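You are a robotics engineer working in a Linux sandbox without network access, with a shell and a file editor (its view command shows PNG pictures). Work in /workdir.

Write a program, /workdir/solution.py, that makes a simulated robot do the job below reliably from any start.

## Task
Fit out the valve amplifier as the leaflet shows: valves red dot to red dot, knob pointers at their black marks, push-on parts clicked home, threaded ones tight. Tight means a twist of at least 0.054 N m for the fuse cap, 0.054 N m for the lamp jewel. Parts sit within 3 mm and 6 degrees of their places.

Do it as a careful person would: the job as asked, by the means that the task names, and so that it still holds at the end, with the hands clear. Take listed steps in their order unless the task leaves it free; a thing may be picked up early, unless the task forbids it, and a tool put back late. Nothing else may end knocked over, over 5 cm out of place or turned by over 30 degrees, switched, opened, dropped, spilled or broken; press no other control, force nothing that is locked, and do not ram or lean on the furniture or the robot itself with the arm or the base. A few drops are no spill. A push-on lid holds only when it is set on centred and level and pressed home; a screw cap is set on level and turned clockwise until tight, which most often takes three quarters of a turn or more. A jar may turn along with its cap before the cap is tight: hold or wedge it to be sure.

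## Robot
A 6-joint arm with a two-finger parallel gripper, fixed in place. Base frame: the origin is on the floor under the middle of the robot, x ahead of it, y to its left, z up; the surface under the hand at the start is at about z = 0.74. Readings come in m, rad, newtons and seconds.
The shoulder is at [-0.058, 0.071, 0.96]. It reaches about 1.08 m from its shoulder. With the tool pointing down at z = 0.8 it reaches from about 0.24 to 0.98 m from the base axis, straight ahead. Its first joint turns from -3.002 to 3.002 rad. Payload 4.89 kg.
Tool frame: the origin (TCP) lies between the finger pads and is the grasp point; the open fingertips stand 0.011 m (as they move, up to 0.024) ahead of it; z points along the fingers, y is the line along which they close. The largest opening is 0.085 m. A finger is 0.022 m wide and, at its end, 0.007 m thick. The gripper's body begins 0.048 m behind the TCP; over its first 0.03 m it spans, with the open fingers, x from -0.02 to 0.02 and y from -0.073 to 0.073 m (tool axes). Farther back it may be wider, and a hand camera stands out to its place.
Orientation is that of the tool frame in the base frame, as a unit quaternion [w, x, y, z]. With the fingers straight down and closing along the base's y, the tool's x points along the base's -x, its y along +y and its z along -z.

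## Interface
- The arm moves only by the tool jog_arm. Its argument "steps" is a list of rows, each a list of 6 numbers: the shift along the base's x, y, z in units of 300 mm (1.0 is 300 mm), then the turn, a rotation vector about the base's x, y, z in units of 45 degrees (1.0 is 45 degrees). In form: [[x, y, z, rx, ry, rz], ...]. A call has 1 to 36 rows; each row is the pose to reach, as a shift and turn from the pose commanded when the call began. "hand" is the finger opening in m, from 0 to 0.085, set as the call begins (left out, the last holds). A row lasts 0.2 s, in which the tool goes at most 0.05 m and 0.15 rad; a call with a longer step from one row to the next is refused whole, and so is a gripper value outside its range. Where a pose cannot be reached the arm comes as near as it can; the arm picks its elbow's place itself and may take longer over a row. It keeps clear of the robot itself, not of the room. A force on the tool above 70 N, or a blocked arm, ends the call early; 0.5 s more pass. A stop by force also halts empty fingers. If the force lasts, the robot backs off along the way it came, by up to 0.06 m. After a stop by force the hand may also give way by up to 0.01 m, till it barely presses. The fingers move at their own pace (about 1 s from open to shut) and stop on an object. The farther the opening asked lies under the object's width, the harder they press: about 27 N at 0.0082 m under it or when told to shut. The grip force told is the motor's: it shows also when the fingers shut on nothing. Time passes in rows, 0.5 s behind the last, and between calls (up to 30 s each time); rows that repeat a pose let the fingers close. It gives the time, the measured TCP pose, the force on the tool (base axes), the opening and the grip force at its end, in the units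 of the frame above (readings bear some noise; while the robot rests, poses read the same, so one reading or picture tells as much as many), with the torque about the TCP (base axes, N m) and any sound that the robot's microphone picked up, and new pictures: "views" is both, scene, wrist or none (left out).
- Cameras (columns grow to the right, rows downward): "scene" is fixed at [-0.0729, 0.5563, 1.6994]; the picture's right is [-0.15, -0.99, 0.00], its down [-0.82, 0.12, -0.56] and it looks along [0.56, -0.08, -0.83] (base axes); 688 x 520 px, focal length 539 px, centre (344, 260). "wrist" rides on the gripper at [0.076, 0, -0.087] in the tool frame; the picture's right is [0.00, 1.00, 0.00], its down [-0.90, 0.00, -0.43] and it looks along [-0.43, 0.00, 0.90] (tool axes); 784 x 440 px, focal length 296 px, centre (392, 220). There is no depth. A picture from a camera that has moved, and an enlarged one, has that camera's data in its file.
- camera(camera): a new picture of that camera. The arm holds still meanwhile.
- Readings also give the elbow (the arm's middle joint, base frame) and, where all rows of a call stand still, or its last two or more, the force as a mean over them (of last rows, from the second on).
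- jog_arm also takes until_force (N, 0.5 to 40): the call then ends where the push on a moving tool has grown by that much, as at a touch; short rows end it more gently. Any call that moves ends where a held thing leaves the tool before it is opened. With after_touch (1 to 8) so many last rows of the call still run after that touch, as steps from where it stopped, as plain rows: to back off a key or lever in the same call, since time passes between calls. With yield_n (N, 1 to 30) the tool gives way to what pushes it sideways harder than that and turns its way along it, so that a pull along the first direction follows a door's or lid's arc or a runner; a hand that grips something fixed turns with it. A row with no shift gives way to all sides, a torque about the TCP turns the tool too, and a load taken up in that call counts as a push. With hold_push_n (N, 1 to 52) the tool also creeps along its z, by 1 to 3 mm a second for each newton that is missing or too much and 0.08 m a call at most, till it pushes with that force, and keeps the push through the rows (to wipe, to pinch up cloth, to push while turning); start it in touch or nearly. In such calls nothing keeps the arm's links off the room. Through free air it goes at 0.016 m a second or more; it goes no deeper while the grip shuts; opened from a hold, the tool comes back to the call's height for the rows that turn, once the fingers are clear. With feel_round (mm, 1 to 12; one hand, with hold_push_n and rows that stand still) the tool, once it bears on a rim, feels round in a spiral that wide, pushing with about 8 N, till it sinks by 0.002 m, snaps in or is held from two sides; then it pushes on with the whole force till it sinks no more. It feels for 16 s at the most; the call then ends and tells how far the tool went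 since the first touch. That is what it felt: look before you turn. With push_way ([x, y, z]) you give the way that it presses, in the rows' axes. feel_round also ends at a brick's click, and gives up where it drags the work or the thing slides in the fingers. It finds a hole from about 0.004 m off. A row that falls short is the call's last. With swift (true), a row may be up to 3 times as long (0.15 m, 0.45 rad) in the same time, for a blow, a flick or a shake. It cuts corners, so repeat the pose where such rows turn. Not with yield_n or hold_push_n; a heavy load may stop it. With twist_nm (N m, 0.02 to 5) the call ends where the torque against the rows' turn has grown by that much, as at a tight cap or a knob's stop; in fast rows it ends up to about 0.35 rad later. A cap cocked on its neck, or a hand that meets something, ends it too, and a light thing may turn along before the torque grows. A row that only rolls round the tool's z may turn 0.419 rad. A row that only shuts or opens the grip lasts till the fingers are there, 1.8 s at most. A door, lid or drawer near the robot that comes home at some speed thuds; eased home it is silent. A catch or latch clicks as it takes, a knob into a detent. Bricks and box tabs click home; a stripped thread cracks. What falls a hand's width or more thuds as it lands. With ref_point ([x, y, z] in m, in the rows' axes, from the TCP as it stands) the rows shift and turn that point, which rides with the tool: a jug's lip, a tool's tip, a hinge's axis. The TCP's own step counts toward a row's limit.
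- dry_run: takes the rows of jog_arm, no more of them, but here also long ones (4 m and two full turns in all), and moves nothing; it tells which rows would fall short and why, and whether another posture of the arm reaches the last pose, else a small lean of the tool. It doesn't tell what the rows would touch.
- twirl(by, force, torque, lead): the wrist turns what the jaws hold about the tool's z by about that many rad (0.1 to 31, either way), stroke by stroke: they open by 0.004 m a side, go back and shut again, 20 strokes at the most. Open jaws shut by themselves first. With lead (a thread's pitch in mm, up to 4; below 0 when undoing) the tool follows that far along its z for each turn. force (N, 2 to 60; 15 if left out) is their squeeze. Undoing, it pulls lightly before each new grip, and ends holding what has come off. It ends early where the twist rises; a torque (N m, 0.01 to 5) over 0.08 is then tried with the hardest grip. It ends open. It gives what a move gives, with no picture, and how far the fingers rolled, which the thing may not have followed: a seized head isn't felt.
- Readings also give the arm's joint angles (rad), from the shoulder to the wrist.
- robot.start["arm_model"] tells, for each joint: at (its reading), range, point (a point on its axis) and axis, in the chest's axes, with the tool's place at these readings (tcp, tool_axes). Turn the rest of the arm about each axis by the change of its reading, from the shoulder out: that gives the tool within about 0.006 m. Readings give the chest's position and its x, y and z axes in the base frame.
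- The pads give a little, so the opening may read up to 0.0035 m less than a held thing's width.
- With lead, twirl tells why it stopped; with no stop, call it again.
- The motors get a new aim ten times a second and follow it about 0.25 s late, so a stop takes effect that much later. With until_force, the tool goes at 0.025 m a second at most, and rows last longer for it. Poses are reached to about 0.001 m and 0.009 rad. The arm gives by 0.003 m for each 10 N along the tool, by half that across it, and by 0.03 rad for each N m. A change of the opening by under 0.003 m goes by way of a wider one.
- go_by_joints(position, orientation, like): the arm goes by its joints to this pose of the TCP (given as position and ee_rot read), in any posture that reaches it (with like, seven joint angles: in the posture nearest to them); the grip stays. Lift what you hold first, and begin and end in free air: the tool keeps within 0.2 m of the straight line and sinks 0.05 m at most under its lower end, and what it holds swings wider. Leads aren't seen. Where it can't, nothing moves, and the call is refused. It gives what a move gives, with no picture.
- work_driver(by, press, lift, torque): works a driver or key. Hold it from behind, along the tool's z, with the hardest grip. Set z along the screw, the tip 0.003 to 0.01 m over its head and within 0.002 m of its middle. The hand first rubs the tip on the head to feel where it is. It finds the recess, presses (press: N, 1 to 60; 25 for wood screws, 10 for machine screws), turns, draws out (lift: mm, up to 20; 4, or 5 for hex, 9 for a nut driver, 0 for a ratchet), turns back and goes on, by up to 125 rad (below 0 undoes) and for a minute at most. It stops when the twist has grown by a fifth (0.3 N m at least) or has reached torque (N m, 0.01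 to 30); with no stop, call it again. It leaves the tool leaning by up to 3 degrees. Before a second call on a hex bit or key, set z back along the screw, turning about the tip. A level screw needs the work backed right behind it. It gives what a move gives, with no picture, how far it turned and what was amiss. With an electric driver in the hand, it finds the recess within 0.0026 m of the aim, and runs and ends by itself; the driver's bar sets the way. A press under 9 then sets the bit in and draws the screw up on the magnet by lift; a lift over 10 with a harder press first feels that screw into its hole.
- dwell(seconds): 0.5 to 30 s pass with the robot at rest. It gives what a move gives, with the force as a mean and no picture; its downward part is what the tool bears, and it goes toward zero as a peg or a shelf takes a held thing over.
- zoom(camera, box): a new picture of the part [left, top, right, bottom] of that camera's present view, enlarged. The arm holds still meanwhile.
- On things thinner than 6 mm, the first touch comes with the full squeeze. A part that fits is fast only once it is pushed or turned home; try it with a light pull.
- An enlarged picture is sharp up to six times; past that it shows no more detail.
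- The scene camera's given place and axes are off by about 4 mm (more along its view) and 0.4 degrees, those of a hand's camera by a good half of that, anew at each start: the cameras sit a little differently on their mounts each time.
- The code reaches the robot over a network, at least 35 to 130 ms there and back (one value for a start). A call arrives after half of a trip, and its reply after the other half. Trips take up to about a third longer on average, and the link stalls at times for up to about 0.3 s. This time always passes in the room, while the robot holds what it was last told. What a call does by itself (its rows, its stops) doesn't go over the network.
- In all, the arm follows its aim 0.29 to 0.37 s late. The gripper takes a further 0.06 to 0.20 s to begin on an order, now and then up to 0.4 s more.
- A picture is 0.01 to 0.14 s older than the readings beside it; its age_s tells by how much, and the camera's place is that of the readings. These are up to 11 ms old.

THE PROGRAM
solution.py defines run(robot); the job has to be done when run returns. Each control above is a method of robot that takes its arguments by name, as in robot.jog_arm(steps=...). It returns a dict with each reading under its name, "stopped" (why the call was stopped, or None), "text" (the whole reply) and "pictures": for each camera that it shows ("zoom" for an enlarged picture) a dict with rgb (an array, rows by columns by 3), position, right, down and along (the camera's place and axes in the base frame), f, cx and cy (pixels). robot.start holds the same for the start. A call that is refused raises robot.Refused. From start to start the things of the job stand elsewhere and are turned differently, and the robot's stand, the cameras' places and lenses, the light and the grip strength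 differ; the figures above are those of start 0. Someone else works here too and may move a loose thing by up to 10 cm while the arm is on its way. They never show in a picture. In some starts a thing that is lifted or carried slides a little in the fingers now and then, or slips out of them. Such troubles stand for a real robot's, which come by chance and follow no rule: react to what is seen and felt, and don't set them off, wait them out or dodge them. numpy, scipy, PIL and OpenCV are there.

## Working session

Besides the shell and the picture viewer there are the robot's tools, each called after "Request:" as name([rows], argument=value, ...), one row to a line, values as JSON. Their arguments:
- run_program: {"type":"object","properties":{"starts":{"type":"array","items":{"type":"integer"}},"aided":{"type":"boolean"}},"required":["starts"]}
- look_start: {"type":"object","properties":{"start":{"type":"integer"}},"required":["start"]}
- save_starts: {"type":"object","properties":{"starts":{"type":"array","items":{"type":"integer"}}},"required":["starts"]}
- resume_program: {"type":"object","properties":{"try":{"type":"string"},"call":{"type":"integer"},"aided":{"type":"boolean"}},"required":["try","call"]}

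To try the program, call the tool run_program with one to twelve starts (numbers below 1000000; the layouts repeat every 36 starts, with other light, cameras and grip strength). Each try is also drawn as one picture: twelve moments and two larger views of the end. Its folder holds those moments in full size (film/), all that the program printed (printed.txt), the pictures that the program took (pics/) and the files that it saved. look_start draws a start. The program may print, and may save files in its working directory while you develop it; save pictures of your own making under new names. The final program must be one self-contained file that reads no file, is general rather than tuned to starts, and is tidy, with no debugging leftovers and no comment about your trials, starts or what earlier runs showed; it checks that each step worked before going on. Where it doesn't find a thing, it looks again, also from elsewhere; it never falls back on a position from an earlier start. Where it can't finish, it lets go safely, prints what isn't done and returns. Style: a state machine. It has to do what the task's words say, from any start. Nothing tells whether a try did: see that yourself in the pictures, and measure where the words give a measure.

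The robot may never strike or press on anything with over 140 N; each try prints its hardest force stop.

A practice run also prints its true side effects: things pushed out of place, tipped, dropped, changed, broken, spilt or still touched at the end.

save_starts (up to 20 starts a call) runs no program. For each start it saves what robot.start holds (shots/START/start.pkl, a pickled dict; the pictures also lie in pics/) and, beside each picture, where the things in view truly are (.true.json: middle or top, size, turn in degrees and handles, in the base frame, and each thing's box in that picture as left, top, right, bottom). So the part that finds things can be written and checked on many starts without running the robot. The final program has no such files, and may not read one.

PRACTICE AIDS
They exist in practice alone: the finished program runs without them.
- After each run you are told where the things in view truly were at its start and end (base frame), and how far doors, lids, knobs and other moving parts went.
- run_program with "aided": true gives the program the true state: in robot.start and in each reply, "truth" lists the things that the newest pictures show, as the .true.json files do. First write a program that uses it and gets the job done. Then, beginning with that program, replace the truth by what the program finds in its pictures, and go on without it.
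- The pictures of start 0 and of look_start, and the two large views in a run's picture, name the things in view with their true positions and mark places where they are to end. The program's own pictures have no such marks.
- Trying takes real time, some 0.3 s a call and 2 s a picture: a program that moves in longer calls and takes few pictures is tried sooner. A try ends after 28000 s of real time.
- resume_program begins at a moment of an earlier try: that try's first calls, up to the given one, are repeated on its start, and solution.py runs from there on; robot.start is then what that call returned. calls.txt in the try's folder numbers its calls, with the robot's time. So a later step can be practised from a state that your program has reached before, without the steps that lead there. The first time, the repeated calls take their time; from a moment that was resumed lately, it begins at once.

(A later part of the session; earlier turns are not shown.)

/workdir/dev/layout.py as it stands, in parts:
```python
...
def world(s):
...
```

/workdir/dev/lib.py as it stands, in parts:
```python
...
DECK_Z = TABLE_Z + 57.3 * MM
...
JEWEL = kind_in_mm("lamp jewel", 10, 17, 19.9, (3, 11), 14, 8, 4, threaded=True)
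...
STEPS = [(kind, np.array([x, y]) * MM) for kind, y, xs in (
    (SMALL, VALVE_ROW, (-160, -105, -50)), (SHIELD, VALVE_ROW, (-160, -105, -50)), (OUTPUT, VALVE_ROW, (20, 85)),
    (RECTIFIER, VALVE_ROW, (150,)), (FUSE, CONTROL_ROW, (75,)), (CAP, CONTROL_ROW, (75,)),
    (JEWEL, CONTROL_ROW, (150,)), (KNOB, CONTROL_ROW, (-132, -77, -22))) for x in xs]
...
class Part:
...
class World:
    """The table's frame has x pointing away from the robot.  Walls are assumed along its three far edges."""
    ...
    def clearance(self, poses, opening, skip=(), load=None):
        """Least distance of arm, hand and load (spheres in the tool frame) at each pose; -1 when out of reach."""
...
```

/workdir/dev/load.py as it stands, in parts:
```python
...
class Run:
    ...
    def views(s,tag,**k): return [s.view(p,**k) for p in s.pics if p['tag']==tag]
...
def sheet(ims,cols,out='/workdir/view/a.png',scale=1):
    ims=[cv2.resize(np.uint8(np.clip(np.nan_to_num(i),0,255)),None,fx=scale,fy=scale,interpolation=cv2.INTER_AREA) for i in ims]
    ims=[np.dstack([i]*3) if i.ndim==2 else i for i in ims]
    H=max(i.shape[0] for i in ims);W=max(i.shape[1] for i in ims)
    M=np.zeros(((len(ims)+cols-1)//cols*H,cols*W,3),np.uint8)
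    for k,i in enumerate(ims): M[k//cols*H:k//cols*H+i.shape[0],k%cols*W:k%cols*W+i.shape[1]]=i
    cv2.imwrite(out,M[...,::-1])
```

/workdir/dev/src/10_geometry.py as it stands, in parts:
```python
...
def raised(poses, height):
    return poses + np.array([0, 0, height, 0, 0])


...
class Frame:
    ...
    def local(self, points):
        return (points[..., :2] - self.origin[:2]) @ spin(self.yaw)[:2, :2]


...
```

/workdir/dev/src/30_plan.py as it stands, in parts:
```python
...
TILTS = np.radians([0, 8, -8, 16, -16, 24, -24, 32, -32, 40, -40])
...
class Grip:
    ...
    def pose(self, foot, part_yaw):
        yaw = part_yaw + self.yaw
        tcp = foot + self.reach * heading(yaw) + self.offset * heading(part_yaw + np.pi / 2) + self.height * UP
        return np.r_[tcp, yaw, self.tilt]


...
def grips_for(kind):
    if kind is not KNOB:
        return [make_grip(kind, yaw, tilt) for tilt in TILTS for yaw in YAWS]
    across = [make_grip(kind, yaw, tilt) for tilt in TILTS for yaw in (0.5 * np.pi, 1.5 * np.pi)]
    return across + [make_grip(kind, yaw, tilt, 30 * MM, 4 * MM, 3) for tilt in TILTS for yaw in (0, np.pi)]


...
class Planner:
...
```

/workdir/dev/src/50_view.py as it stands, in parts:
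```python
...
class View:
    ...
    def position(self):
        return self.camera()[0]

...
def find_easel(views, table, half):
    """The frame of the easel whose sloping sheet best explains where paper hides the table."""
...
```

```bash
cd /workdir; grep  'plan \(enter\|set\)\|probe\|  press\|  fast\|FITTED\|window' runs/013_start48/log.txt | cut -c1-90 | sed 's/\([0-9]\.[0-9]\)[0-9]*/\1/g' | tail -n +16; echo; grep 'stroke\|torque\|window\|snap tight' runs/013_start48/log.txt | sed 's/\([0-9]\.[0-9][0-9][0-9]\)[0-9]*/\1/g' | grep -v 'snap stroke' | cut -c1-125 | head -70
```

```text
plan enter tilt 0.0 width 0.0 [0.1, 0.5, 0.7, -0.8, 0.0] [0.3, 0.5, 0.8]
  probe [-0.2, 0.3, -2.3] [-0.0, 0.3, -0.2]
  fast [-0.1, 0.0, 19.5] [1.0, -1.4, -1.2]
  press [-0.0, 0.2, 2.9] [1.4, -1.5, 8.8] True
  press [-0.0, 0.2, 0.2] [0.3, 0.4, -0.1] False
FITTED valve shield [-0.3, -0.0, 0.0] 4 0
plan enter tilt 0.0 width 0.0 [0.1, 0.5, 0.7, 0.3, 0.0] [0.4, 0.4, 0.8
  probe [-0.5, -0.1, -2.5] [-0.2, -0.1, -0.2]
  fast [0.3, -0.0, 19.4] [1.1, -1.2, 0.2]
  press [-0.0, -0.4, -0.0] [-0.0, -0.1, -0.0] True
FITTED valve shield [-0.1, -0.3, 0.0] 120 0
plan enter tilt 0.0 width 0.0 [0.2, 0.7, 0.7, 1.2, 0.0] [0.4, 0.4, 0.8
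  probe [-0.1, -0.4, -1.9] [-0.1, 0.0, -0.1]
  fast [0.1, -0.0, 12.4] [-0.2, 0.0, -0.2]
  press [-0.1, 0.1, 0.0] [0.1, 0.0, 0.1] True
FITTED valve shield [0.1, -0.5, 0.0] 0 0
plan enter tilt 0.0 width 0.0 [0.6, 0.2, 0.8, 0.4, 0.0] [0.5, 0.4, 0.7
  probe [-0.1, 0.0, -1.8] [0.0, 0.0, -0.2]
  press [0.2, -0.0, 0.0] [3.3, -0.2, -0.4] True
FITTED output valve [-0.1, -0.0, 0.0] 0 0
plan enter tilt 0.0 width 0.0 [0.7, 0.4, 0.8, 3.1, 0.0] [0.5, 0.3, 0.7
  probe [0.1, -0.0, -1.6] [0.8, -0.8, 0.0]
  press [0.5, -0.3, 0.2] [3.4, 0.3, -0.3] True
FITTED output valve [0.5, 0.2, 0.0] 1 0
plan enter tilt 0.0 width 0.0 [0.6, 0.2, 0.8, 1.7, 0.0] [0.6, 0.3, 0.7
plan enter tilt 0.0 width 0.0 [0.6, 0.2, 0.8, 1.7, 0.0] [0.6, 0.3, 0.7
plan enter tilt 0.0 width 0.0 [0.6, 0.2, 0.8, 1.7, 0.0] [0.6, 0.3, 0.7
  probe [-0.1, -0.7, -2.0] [0.0, 0.2, -0.5]
  press [0.1, -0.1, 0.2] [2.8, 0.2, -0.0] True
FITTED rectifier valve [0.1, -0.5, 0.0] 1 0
plan enter tilt 0.0 width 0.0 [0.3, 0.7, 0.7, -0.8, 0.0] [0.5, 0.3, 0.7
  probe [-0.5, -0.0, -1.6] [0.1, -0.3, -0.2]
  fast [-0.5, -0.2, 11.7] [0.2, 0.1, 0.3]
  press [-0.6, -0.1, 7.5] [0.3, -0.1, -0.3] False
  press [-0.4, -0.4, -0.0] [0.3, 0.2, 0.0] False
FITTED glass fuse [0.0, -0.8, 0.0] 30 0
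plan enter tilt 0.0 width 0.0 [0.3, 0.4, 0.7, 7.1, 0.0] [0.5, 0.3, 0.8]
  probe [0.7, 0.4, -1.6] [0.1, -0.0, -0.1]
  press [0.1, -0.1, 4.1] [-0.6, -2.7, 0.0] False
  press [0.2, -0.2, 1.9] [-0.9, -3.6, 0.1] False
  press [0.0, -0.5, 0.3] [-0.4, -3.5, 0.2] False
window 1.8 0.1
FITTED fuse cap [0.0, -0.8, -3.0] -165 0
plan enter tilt 0.0 width 0.0 [0.8, 0.2, 0.7, -0.8, 0.0] [0.5, 0.2, 0.8
plan enter tilt 0.0 width 0.0 [0.8, 0.3, 0.7, -0.6, 0.0] [0.5, 0.2, 0.8
  probe [0.3, 0.0, -1.7] [-0.1, 0.0, 0.0]
  press [-0.0, 0.0, 0.5] [0.0, -0.0, -0.2] False
window 1.8 0.0
FITTED lamp jewel [0.0, -0.0, -2.3] 140 0
plan enter tilt 0.0 width 0.0 [0.7, 0.2, 0.7, 4.0, 0.0] [0.3, 0.4, 0.8
  probe [0.0, 0.0, 1.8] [-0.2, -0.3, 4.4]
  probe [1.5, -0.1, 1.7] [-0.5, -0.5, 4.6]
  probe [1.0, 0.5, 2.6] [-0.9, -1.1, 6.8]
  probe [0.3, -0.0, 2.7] [-1.2, -0.6, 7.3]
  probe [-0.2, 1.1, 1.8] [-0.5, -0.5, 4.5]
  probe [-1.8, -0.6, 0.1] [0.2, -0.4, 0.5]
  press [-1.1, -0.7, 9.5] [-0.1, -2.2, 1.2] False
  press [-1.2, -0.1, 9.6] [-0.1, -2.6, 1.0] False
  press [-1.2, -0.0, 9.7] [-0.1, -2.4, 1.1] False
FITTED pointer knob [-1.0, -0.5, 0.0] 4 17
plan enter tilt -16.0 width 0.0 [0.8, 0.4, 0.7, -1.3, -0.2] [0.3, 0.4
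  probe [0.4, -0.0, 2.0] [-0.8, -0.0, 5.0]
  probe [0.4, 0.0, 2.6] [-1.2, -0.8, 7.6]
  probe [-0.0, -0.9, 1.0] [-1.5, -1.0, 4.0]
  probe [0.7, 1.1, 2.7] [-0.9, -0.6, 7.7]
  probe [-0.9, 1.1, 2.9] [-0.5, -0.7, 7.7]
  probe [-0.8, -0.4, 1.7] [-0.9, -2.2, 6.5]
  probe [-1.0, -1.0, 0.5] [-0.9, -1.7, 4.4]
  probe [-0.1, 0.2, 2.4] [0.9, -0.5, 7.0]
  probe [1.4, 0.9, 2.2] [-0.6, -0.3, 5.4]
  probe [0.5, 1.1, 2.7] [0.7, -0.7, 7.1]
  probe [-0.8, 0.8, 1.8] [-0.3, -0.9, 5.1]
  probe [-1.3, -1.3, -1.8] [0.4, -1.4, 2.8]
  probe [-0.6, -1.7, 0.1] [-0.9, 0.1, 2.3]
  press [-1.2, -1.5, 0.7] [-6.2, 0.3, 2.3] True
FITTED pointer knob [-1.0, -1.6, 0.0] 1 0
plan enter tilt 0.0 width 0.0 [0.7, 0.0, 0.7, 4.3, 0.0] [0.4, 0.3, 0.8
  probe [-0.5, -0.5, 0.6] [-0.6, -1.4, 4.0]
  probe [-0.2, -0.8, 0.6] [-1.5, -1.4, 3.8]
  probe [1.3, -0.3, 2.7] [-0.3, -0.5, 7.2]
  probe [0.6, 1.2, 2.7] [-0.7, -0.6, 7.0]
  probe [0.1, 1.0, 2.7] [-0.8, -0.4, 7.0]
  probe [-0.4, -0.2, 0.6] [-0.2, -1.5, 3.9]
  probe [-0.7, -0.6, 0.4] [0.1, -0.8, 2.2]
  press [-0.9, -1.3, 0.2] [-0.6, -3.4, 0.2] True
FITTED pointer knob [-0.8, -1.9, 0.0] 1 0

window 1.86 0.12
  stroke 1.864 [-0.552, -0.054, 31.2] [0.4, -3.6, -0.4] [-0.12, -0.01, 0.03] None
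  stroke 3.849 [-0.152, -0.454, 30.6] [4.0, 0.6, 0.2] [-0.05, -0.09, 0.04] None
  stroke 5.829 [0.247, -0.454, 30.6] [3.1, 0.6, -0.4] [0.0, -0.11, 0.01] None
  stroke 7.811 [0.047, -0.054, 30.8] [4.8, -0.8, -0.4] [-0.04, -0.07, 0.01] None
  stroke 9.795 [0.047, -0.054, 30.8] [-0.7, -2.0, -0.1] [-0.08, 0.03, -0.03] None
  stroke 11.773 [0.247, -0.354, 30.6] [-0.4, 0.1, -0.4] [0.02, 0.01, -0.01] None
  stroke 13.757 [0.047, -0.354, 30.6] [3.6, -2.8, 1.0] [-0.16, 0.0, 0.03] None
  stroke 15.742 [0.247, -0.254, 30.3] [3.1, -2.3, 0.5] [-0.02, -0.06, -0.02] None
  stroke 17.720 [0.047, -0.354, 30.6] [3.6, -3.2, -0.3] [-0.12, -0.08, -0.01] None
   call 463 t 797.6 stroke stopped in row 12: the torque grew by the amount asked; the commanded pose is now the measured one
  stroke 19.125 [0.347, -0.254, 30.0] [-0.6, -0.5, 0.1] [-0.03, -0.01, -0.09] stopped in row 12: the torque grew by the amoun
snap tight in tool [0.4, -0.4, 22.0] relyaw 146 tilt 0 [0.812, 0.834] w 0.017 [0.514, 0.336, 0.823]
  torque 1.399 -0.006 [-0.16, -0.24, 0.06]
snap tight in tool [0.4, -0.5, 22.0] relyaw 147 tilt 0 [0.812, 0.834] w 0.017 [0.514, 0.336, 0.823]
  torque 1.482 -0.0 [0.1, -0.06, -0.05]
snap tight in tool [0.4, -0.5, 22.1] relyaw 147 tilt 0 [0.812, 0.834] w 0.017 [0.514, 0.336, 0.823]
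  torque 1.558 0.026 [0.19, -0.27, -0.03]
snap tight in tool [0.2, -0.5, 22.1] relyaw 151 tilt 0 [0.812, 0.834] w 0.017 [0.514, 0.336, 0.823]
  torque 1.638 0.149 [-3.36, 0.18, -1.89]
snap tight in tool [-0.1, -0.5, 22.1] relyaw 155 tilt 0 [0.812, 0.834] w 0.017 [0.514, 0.336, 0.823]
  torque 1.712 0.120 [-2.8, -0.09, -0.3]
snap tight in tool [0.3, -0.5, 22.2] relyaw 161 tilt 0 [0.812, 0.834] w 0.017 [0.514, 0.336, 0.823]
  torque 1.798 0.045 [2.75, -0.77, 0.1]
snap tight in tool [0.3, -0.3, 22.1] relyaw 165 tilt 0 [0.812, 0.834] w 0.017 [0.514, 0.336, 0.823]
  torque 1.882 -0.043 [-0.19, 0.15, -0.05]
snap tight in tool [0.2, -0.4, 22.5] relyaw 169 tilt 0 [0.812, 0.834] w 0.017 [0.514, 0.336, 0.823]
  torque 1.955 0.046 [-2.98, 0.42, 0.22]
window 1.86 0.06
  stroke 1.857 [-0.253, -0.112, 27.2] [-0.6, -1.6, 0.6] [-0.01, 0.03, -0.01] None
  stroke 3.780 [-0.653, -0.312, 26.0] [-1.2, -3.8, -0.6] [0.06, 0.03, -0.03] None
  stroke 5.702 [-0.153, -0.212, 26.0] [-3.0, 0.3, -0.2] [0.02, -0.02, -0.01] None
  stroke 7.621 [-0.653, -0.212, 26.6] [-0.2, 1.0, -0.6] [0.03, 0.02, 0.03] None
  stroke 9.536 [-0.353, -0.212, 26.6] [-3.6, 2.9, 0.3] [0.18, 0.01, 0.03] None
  stroke 11.451 [-0.953, -0.212, 25.9] [-3.1, 0.3, 0.0] [0.01, 0.05, -0.01] None
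  stroke 13.373 [-0.553, -0.212, 26.7] [-2.7, -0.2, -0.6] [0.05, 0.05, 0.05] None
  stroke 15.290 [-0.653, -0.312, 26.5] [-2.5, 0.1, -0.8] [0.11, 0.04, 0.02] None
  stroke 17.210 [-0.253, -0.112, 26.1] [-2.4, 0.3, 0.5] [0.13, -0.02, 0.02] None
   call 632 t 1086.1 stroke stopped in row 12: the torque grew by the amount asked; the commanded pose is now the measured on
  stroke 18.683 [-0.053, -0.312, 25.9] [-0.3, 0.0, -0.2] [0.05, -0.01, -0.09] stopped in row 12: the torque grew by the amoun
snap tight in tool [-0.2, 0.1, 19.2] relyaw 88 tilt 0 [0.803, 0.82] w 0.019 [0.571, 0.288, 0.812]
  torque 1.467 0.006 [0.2, 0.18, 0.0]
snap tight in tool [-0.1, 0.2, 19.2] relyaw 88 tilt 0 [0.803, 0.82] w 0.019 [0.571, 0.288, 0.812]
  torque 1.548 0.011 [0.18, -0.25, 0.06]
snap tight in tool [-0.1, 0.1, 19.2] relyaw 89 tilt 0 [0.803, 0.82] w 0.019 [0.571, 0.288, 0.812]
  torque 1.628 0.003 [0.14, 0.04, -0.12]
snap tight in tool [-0.3, 0.2, 19.2] relyaw 94 tilt 0 [0.803, 0.82] w 0.019 [0.571, 0.288, 0.812]
  torque 1.711 0.015 [-0.24, 3.16, -0.03]
snap tight in tool [-0.5, 0.1, 19.3] relyaw 98 tilt 0 [0.803, 0.82] w 0.019 [0.571, 0.288, 0.812]
  torque 1.793 -0.016 [-0.86, 2.45, -0.24]
snap tight in tool [-0.5, 0.1, 19.3] relyaw 101 tilt 0 [0.803, 0.82] w 0.019 [0.571, 0.288, 0.812]
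  torque 1.861 0.22 [0.23, 0.23, 0.05]
snap tight in tool [-0.5, 0.2, 19.3] relyaw 106 tilt 0 [0.803, 0.82] w 0.02 [0.571, 0.288, 0.812]
  torque 1.941 0.235 [0.1, -0.03, 0.07]
snap tight in tool [-0.7, 0.2, 19.3] relyaw 112 tilt 0 [0.803, 0.82] w 0.02 [0.571, 0.288, 0.812]
  torque 2.021 0.184 [0.05, 0.19, -0.04]
```

```bash
cd /workdir; rm -rf runs/013_start69/pics/[1-9][0-9][0-9][0-9]*; f(){ sed 's/\([0-9]\.[0-9][0-9][0-9]\)[0-9]*/\1/g' | cut -c1-165; }; sed -n '232,239p;248,253p;262,268p' runs/013_start48/log.txt | grep -v STATE | f; echo; sed -n '384,404p' runs/013_start48/log.txt | grep -v 'things\|STATE [cr]'| f; echo; sed -n '234,245p' runs/013_start46/log.txt | grep -v STATE| f; grep -B8 -A3 'pop' runs/013_*/log.txt | cut -d- -f2- | f
python3 - <<'E'
import re,numpy as np
for s in (46,48,69):
    g=None; n=0
    for l in open(f'runs/013_start{s}/log.txt'):
        if l.startswith('STATE pick'): name=l[11:].split(' t ')[0]; t=l.split(' t ')[1].split()[0]
        m=re.match(r'snap (\w+) in tool (\[.*?\]) relyaw (\S+) tilt (\S+) .* w (\S+)',l)
        if m:
            v=np.r_[eval(m[2]),float(m[3]),float(m[4]),float(m[5])*1000]
            if m[1]=='gripped': g=v; n+=1
            elif m[1] in('lifted','carried'):
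                d=v-g; d[3]=(d[3]+180)%360-180
                if abs(d[:3]).max()>1.6 or abs(d[3])>1.5 or abs(d[4])>1.5: print(s,t,name,m[1],d.round(1))
    print(s,'grasps',n)
E
```

```text
truth {'name': 'rectifier valve', 'centre': [0.638, 0.215, 0.797], 'size': [0.032, 0.032, 0.102], 'yaw': -30.0, 'tilt': 0, 'foot_top_z': [0.746, 0.848]}
plan enter tilt 0.0 width 0.028 [0.638, 0.215, 0.827, 1.745, 0.0] [0.609, 0.333, 0.799]
snap before in tool [-0.0, 0.2, 99.4] relyaw -130 tilt 0 [0.746, 0.848] w 0.039 [0.638, 0.215, 0.797]
gripped [-0.2, 0.3, 0.222] 0.031 [0.19, 0.07, 0.61]
TROUBLE the rectifier valve is not between the fingers
plan enter tilt 0.0 width 0.028 [0.637, 0.215, 0.827, 1.762, 0.0] [0.609, 0.333, 0.799]
snap before in tool [1.1, -1.1, 99.0] relyaw -130 tilt 0 [0.746, 0.848] w 0.037 [0.637, 0.215, 0.797]
gripped [-0.3, -0.2, -0.177] 0.031 [-0.14, -0.18, 0.14]
TROUBLE the rectifier valve is not between the fingers
plan enter tilt 0.0 width 0.028 [0.637, 0.215, 0.827, 1.762, 0.0] [0.609, 0.333, 0.799]
snap before in tool [-0.8, -0.1, 98.7] relyaw -130 tilt 0 [0.746, 0.848] w 0.038 [0.637, 0.215, 0.797]
gripped [-0.2, 0.3, -0.077] 0.030 [-0.01, -0.13, 0.11]
snap gripped in tool [0.3, -0.0, 30.2] relyaw -130 tilt 0 [0.746, 0.848] w 0.030 [0.637, 0.215, 0.797]
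snap lifted in tool [-0.0, 0.0, 30.6] relyaw -130 tilt 0 [0.814, 0.916] w 0.030 [0.636, 0.215, 0.865]

STATE measure lamp jewel t 891.7 call 532
truth {'name': 'lamp jewel', 'centre': [0.853, 0.232, 0.749], 'size': [0.02, 0.02, 0.017], 'yaw': -49.0, 'tilt': 0, 'foot_top_z': [0.74, 0.757]}
STATE plan lamp jewel t 899.2 call 535
plan enter tilt 0.0 width 0.019 [0.853, 0.232, 0.766, -0.855, 0.0] [0.571, 0.288, 0.805]
STATE pick lamp jewel t 899.2 call 535
snap before in tool [42.5, 66.1, 69.9] relyaw 10 tilt 0 [0.74, 0.757] w 0.030 [0.874, 0.308, 0.749]
gripped [-0.6, -0.3, 0.502] 0.0 [-0.02, 0.04, 0.13]
TROUBLE the lamp jewel is not between the fingers
snap trouble in tool [51.4, 78.2, 18.5] relyaw 11 tilt 0 [0.74, 0.757] w 0.0 [0.877, 0.322, 0.749]
STATE survey lamp jewel t 917.9 call 544
STATE measure lamp jewel t 950.2 call 564
truth {'name': 'lamp jewel', 'centre': [0.877, 0.322, 0.749], 'size': [0.02, 0.02, 0.017], 'yaw': -38.0, 'tilt': 0, 'foot_top_z': [0.74, 0.757]}
STATE plan lamp jewel t 953.0 call 567
plan enter tilt 0.0 width 0.019 [0.877, 0.322, 0.766, -0.663, 0.0] [0.571, 0.288, 0.805]
STATE pick lamp jewel t 953.0 call 567
snap before in tool [-0.5, 0.5, 68.9] relyaw 0 tilt 0 [0.74, 0.757] w 0.030 [0.877, 0.322, 0.749]

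truth {'name': 'rectifier valve', 'centre': [0.206, -0.434, 0.756], 'size': [0.032, 0.032, 0.102], 'yaw': -27.0, 'tilt': 90, 'foot_top_z': [0.74, 0.772]}
lying ends [[117.703, 78.336, 64.381], [94.089, 98.084, 95.010]]
plan set_down tilt 55.0 width 0.028 [0.191, -0.462, 0.768, -2.042, -0.610] [0.168, -0.489, 0.74]
snap before in tool [-10.4, 1.1, 68.9] relyaw 90 tilt 90 [0.74, 0.772] w 0.038 [0.206, -0.434, 0.756]
gripped [-0.675, 0.012, 0.422] 0.031 [-0.06, 0.09, 0.05]
TROUBLE the rectifier valve is not between the fingers
  torque 1.793 -0.016 [-0.86, 2.45, -0.24]
snap tight in tool [-0.5, 0.1, 19.3] relyaw 101 tilt 0 [0.803, 0.82] w 0.019 [0.571, 0.288, 0.812]
  torque 1.861 0.22 [0.23, 0.23, 0.05]
snap tight in tool [-0.5, 0.2, 19.3] relyaw 106 tilt 0 [0.803, 0.82] w 0.02 [0.571, 0.288, 0.812]
  torque 1.941 0.235 [0.1, -0.03, 0.07]
snap tight in tool [-0.7, 0.2, 19.3] relyaw 112 tilt 0 [0.803, 0.82] w 0.02 [0.571, 0.288, 0.812]
  torque 2.021 0.184 [0.05, 0.19, -0.04]
STATE release lamp jewel t 1173.0 call 696
runs/013_start48/log.txt:   call 697 t 1174.9 release heard: pop
STATE verify lamp jewel t 1176.5 call 698
FITTED lamp jewel [0.0, -0.0, -2.3] 140 0
chassis [([0.501, 0.437, 0.805], -41.0)]
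46 grasps 12
48 80.8 small valve lifted [ 0.2  0.  -0.2 14.   0.   0. ]
48 80.8 small valve carried [ 0.1  0.   0.4 15.   1.   0. ]
48 225.9 valve shield carried [-0.1 -0.3  0.4  4.   1.   0. ]
48 grasps 15
69 233.1 small valve carried [ 1.6  0.3  6.   3.   0.  -0.5]
69 462.4 output valve carried [ 0.1 -0.4  0.7 -6.   0.  -0.4]
69 964.7 lamp jewel carried [ 0.1  0.4 -0.6  3.   0.   0. ]
69 2217.5 lamp jewel carried [ 0.1  0.4  0.3 -5.   0.   0. ]
69 3483.3 lamp jewel lifted [-0.3 -0.3  1.6 -5.   0.   0. ]
69 3483.3 lamp jewel carried [ 0.3 -0.7  1.  -5.   0.   0. ]
69 3793.0 lamp jewel lifted [-0.5  0.5  0.3  2.   0.   0. ]
69 3793.0 lamp jewel carried [-0.6  0.3 -0.3  2.   0.   0. ]
69 4770.0 lamp jewel carried [-0.3  0.   0.5 -4.   0.   0. ]
69 6388.0 lamp jewel carried [ 0.4  0.2  0.5  9.   0.  -0.6]
69 7307.8 lamp jewel lifted [0.2 0.2 0.4 6.  0.  0. ]
69 7307.8 lamp jewel carried [ 0.4 -0.3 -0.4  6.   0.   0. ]
69 9268.9 lamp jewel lifted [ 0.6  0.1  1.6 -4.   0.   0. ]
69 9268.9 lamp jewel carried [-0.7  0.4  0.5 -6.   0.   0. ]
69 10756.5 lamp jewel lifted [ 0.5 -0.4  0.3 -2.   0.   0. ]
69 10756.5 lamp jewel carried [ 0.6 -0.1 -0.1 -2.   0.   0. ]
69 10920.8 lamp jewel lifted [ 0.1 -0.6  0.6 10.   0.  -0.4]
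69 10920.8 lamp jewel carried [ 0.  -0.1  0.5 10.   0.  -0.4]
69 12782.3 lamp jewel lifted [ 1.1 -0.2 -0.2  7.   0.   0. ]
69 12782.3 lamp jewel carried [ 1.   0.  -0.5  7.   0.   0. ]
69 14382.4 lamp jewel lifted [-0.3  0.   0.8 -4.   0.   0. ]
69 14382.4 lamp jewel carried [-0.5 -0.3  0.9 -4.   0.   0. ]
69 14633.8 lamp jewel lifted [ 0.8 -0.2  0.6 -4.   0.   0. ]
69 14633.8 lamp jewel carried [ 0.1 -0.3  0.2 -4.   0.   0. ]
69 18013.8 lamp jewel lifted [-0.3 -0.1  0.5 -3.   0.   0. ]
69 18013.8 lamp jewel carried [-0.2 -0.2  0.1 -3.   0.   0. ]
69 19134.0 lamp jewel carried [-0.3  0.9  0.6 -3.   0.   0. ]
69 20158.2 lamp jewel carried [-1.3  0.3 -1.   2.   2.   0. ]
69 20295.2 lamp jewel lifted [0.2 1.  0.6 3.  0.  0. ]
69 20295.2 lamp jewel carried [0.4 0.2 0.7 3.  0.  0. ]
69 22649.1 lamp jewel lifted [-0.2  0.2 -0.4  4.   0.   0. ]
69 22649.1 lamp jewel carried [-0.3 -0.1  0.4  4.   0.   0. ]
69 grasps 977
```

```bash
cd /workdir
ls runs/013_start69/ | head; cd dev; python3 - <<'E'
from load import *
r=Run('/workdir/runs/013_start48')
g=[p for p in r.pics if p['tag']=='gripped']; c=[p for p in r.pics if p['tag']=='carried']
ims=[]
for L in (g,c):
    for i in (0,1,3,6,8,9):
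        im=cv2.imread(L[i]['file'])[...,::-1]; ims.append(im[:,232:552])
for L in (g,c):
    for i in (10,11,12,13,14,7):
        im=cv2.imread(L[i]['file'])[...,::-1]; ims.append(im[100:350,232:552])
sheet(ims[:12],6,scale=0.75); sheet(ims[12:],6,'/workdir/view/b.png',scale=0.75)
print(g[0]['meta'])
E
```

```text
calls.txt
film
film.png
log.txt
pics
printed.txt
solution.py
{'position': array([0.3462, 0.7075, 0.895 ]), 'right': array([0.8264, 0.5631, 0.002 ]), 'down': array([ 0.555 , -0.815 ,  0.1668]), 'along': array([ 0.0955, -0.1367, -0.986 ]), 'f': 711.9, 'cx': 393.2, 'cy': 96.2, 'age_s': 0.027}
```

View /workdir/view/a.png

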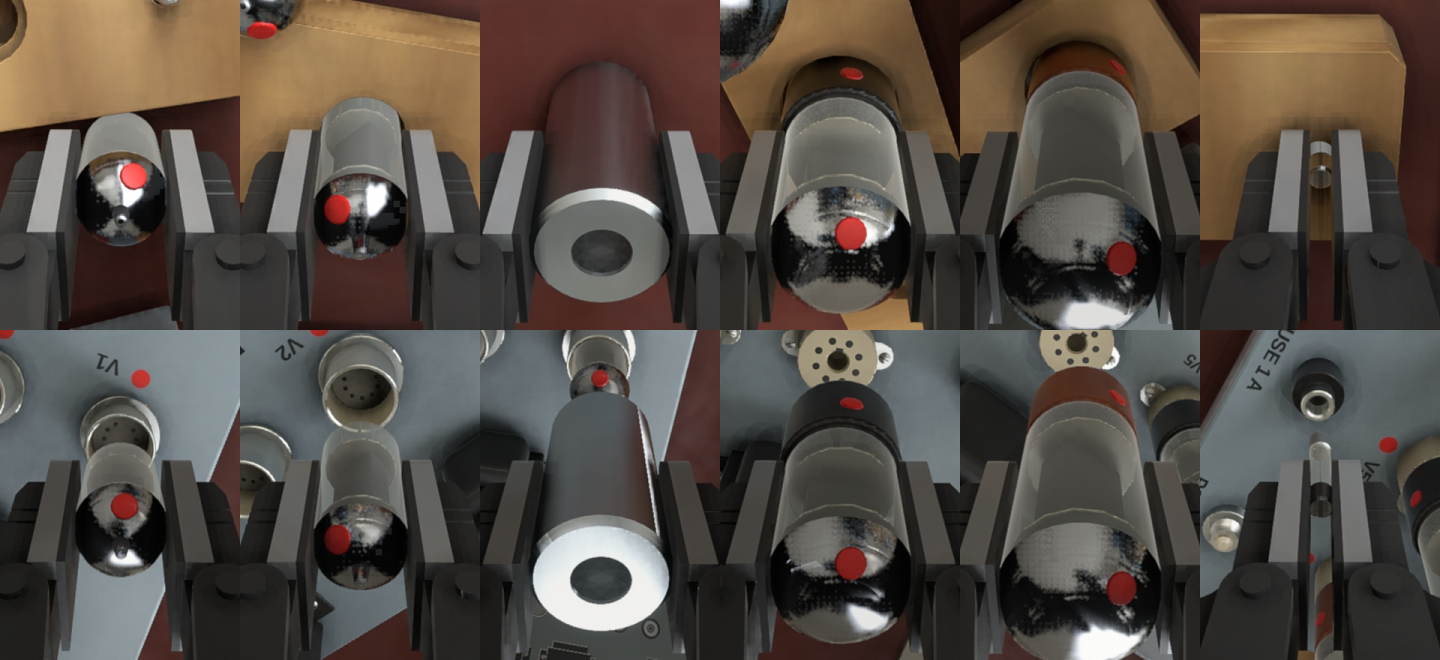

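View /workdir/view/b.png

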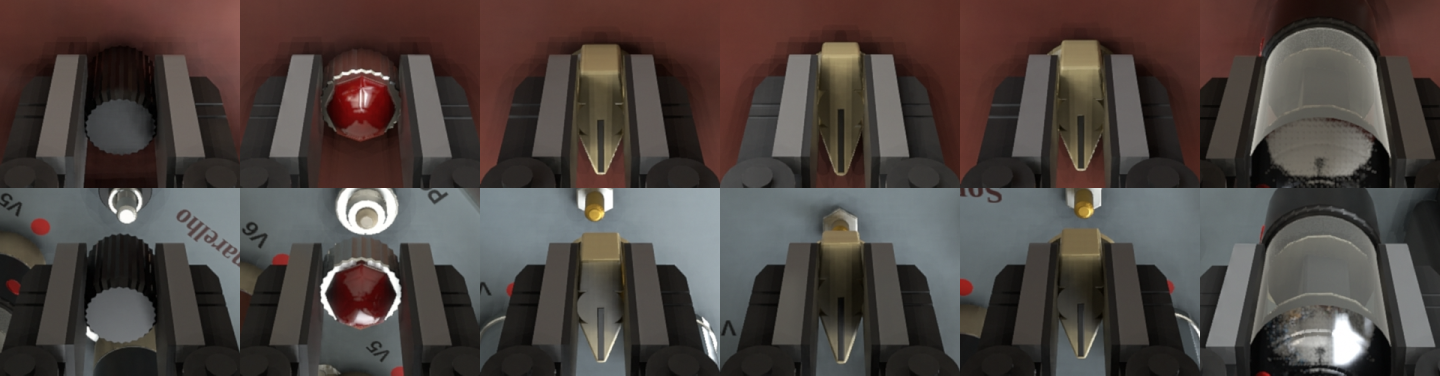

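```bash
cd /workdir/dev; python3 - <<'E'
from load import *
ims=[]
for name,ids in (('012_start43',(1,2,5)),('013_start46',(0,3,5))):
    r=Run('/workdir/runs/'+name); V=r.views('survey'); print(len(V),[(v.rgb.shape,round(v.stated[2])) for v in V][:2],[np.round(r.table.local(v.position),2).tolist()+[round(v.position[2],2)] for v in V])
    ims+=[V[i].rgb for i in ids]
sheet([ims[i] for i in (0,3,1,4,2,5)],2,scale=1)
E
```

```text
10 [((440, 784, 3), 609), ((440, 784, 3), 609)] [[-0.19, -0.4, np.float64(1.14)], [-0.19, -0.13, np.float64(1.14)], [-0.19, 0.13, np.float64(1.14)], [-0.19, 0.4, np.float64(1.14)], [-0.0, 0.4, np.float64(1.14)], [0.0, 0.13, np.float64(1.14)], [0.0, -0.14, np.float64(1.14)], [0.0, -0.4, np.float64(1.14)], [0.17, -0.4, np.float64(1.14)], [0.17, -0.13, np.float64(1.14)]]
10 [((440, 784, 3), 612), ((440, 784, 3), 606)] [[-0.19, -0.4, np.float64(1.14)], [-0.18, -0.13, np.float64(1.14)], [-0.19, 0.14, np.float64(1.14)], [-0.19, 0.4, np.float64(1.14)], [0.0, 0.4, np.float64(1.14)], [0.0, 0.13, np.float64(1.14)], [0.0, -0.13, np.float64(1.14)], [0.0, -0.4, np.float64(1.14)], [0.16, -0.4, np.float64(1.14)], [0.17, -0.13, np.float64(1.14)]]
```

View /workdir/view/a.png

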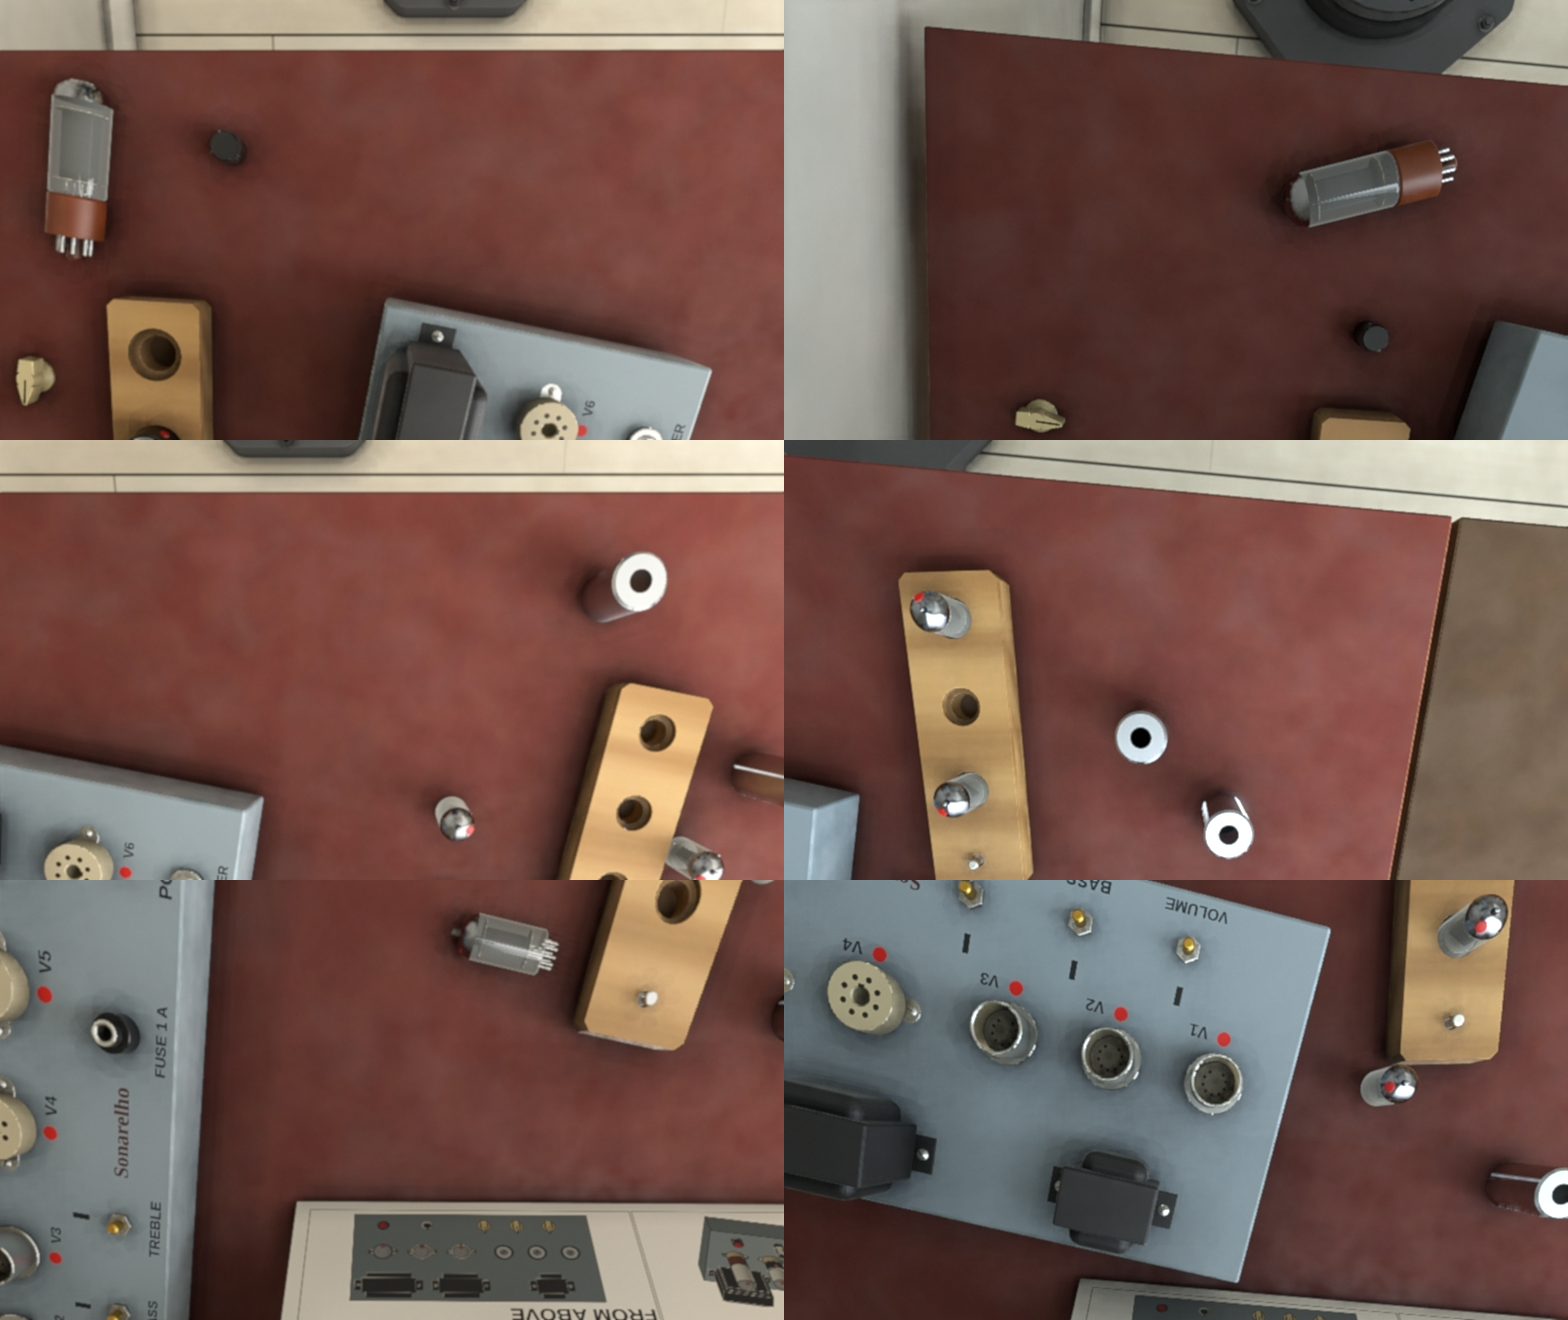

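```bash
cd /workdir; python3 - <<'E'
import re,numpy as np,collections
D=collections.defaultdict(list)
for s in (46,48,69):
    for l in open(f'runs/013_start{s}/log.txt'):
        if l.startswith('STATE enter'): name=l[12:].split(' t ')[0]
        m=re.match(r'  probe (\[.*?\]) (\[.*?\])',l)
        if m and 'knob' not in name:
            e,f=np.array(eval(m[1])),np.array(eval(m[2])); D[name].append('%.1f/%.0f'%(np.hypot(*e[:2]),f[2]))
for k in D: print(k,D[k])
E
cd dev; python3 - <<'E'
from load import *
from layout import world
import layout
w0=layout.world(33); r=Run('/workdir/runs/012_start69')
w=World(w0.kinematics); w.table,w.table_half,w.chassis=r.table,r.half,r.chassis
w.easel=find_easel(r.views('overview')[:3],r.table,r.half)
print(w.table.local(w.chassis.world((0.15,-0.067),0)),r.half,np.linalg.norm(w.chassis.world((0.15,-0.067),0)[:2]-[0.06,0]))
for kind,xy in STEPS[:11]: w.parts.append(Part(kind,w.chassis.world(xy,DECK_Z+kind.seat),fitted=True))
P=Planner(w); g=grips_for(JEWEL); seat=w.chassis.world(STEPS[11][1],DECK_Z+JEWEL.seat)
poses=np.array([x.pose(seat,w.chassis.yaw) for x in g])
c=w.clearance(poses,0.028).reshape(len(TILTS),-1); c2=w.clearance(raised(poses,0.034),0.028).reshape(len(TILTS),-1)
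for t,row,row2 in zip(TILTS,c,c2): print('%3d'%round(np.degrees(t)),''.join('.' if v==-1 else 'x' if v<0 else str(min(9,int(v*1000))) for v in row),''.join('.' if v==-1 else 'x' if v<0 else str(min(9,int(v*1000))) for v in row2))
E
```

```text
small valve ['0.3/-0', '0.5/-0', '0.5/-0', '0.8/0', '0.8/-0', '1.1/-0', '0.9/-0', '0.8/-0', '1.1/-0']
valve shield ['0.6/0', '1.1/-0', '0.3/0', '0.5/-0', '0.6/-0', '0.5/-0', '0.7/-0', '0.7/-0', '0.1/-0']
output valve ['0.5/-0', '0.6/-0', '0.1/-0', '0.1/0', '0.4/-1', '0.2/-0']
glass fuse ['0.4/0', '0.5/-0', '0.5/0']
fuse cap ['0.8/0', '0.9/-0', '1.0/0']
lamp jewel ['0.2/0', '0.4/0']
rectifier valve ['0.8/-1', '0.5/1']
[ 0.14341373 -0.15481618] [0.30122751 0.55437171] 1.0018032828629249
  0 .................................... ....................................
  8 .................................... ....................................
 -8 .................................... ....................................
 16 .................................... ....................................
-16 .................................... ....................................
 24 x2................................xx x2................................xx
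-24 ...................2................ ...................2................
 32 xx17............................xxxx 0699............................xxxx
-32 ..............xx...x17.............. ..............xx...699..............
 40 xx177..........................xxxxx 39999..........................xxxxx
-40 .............xx....x177............. .............xx....9999.............
```

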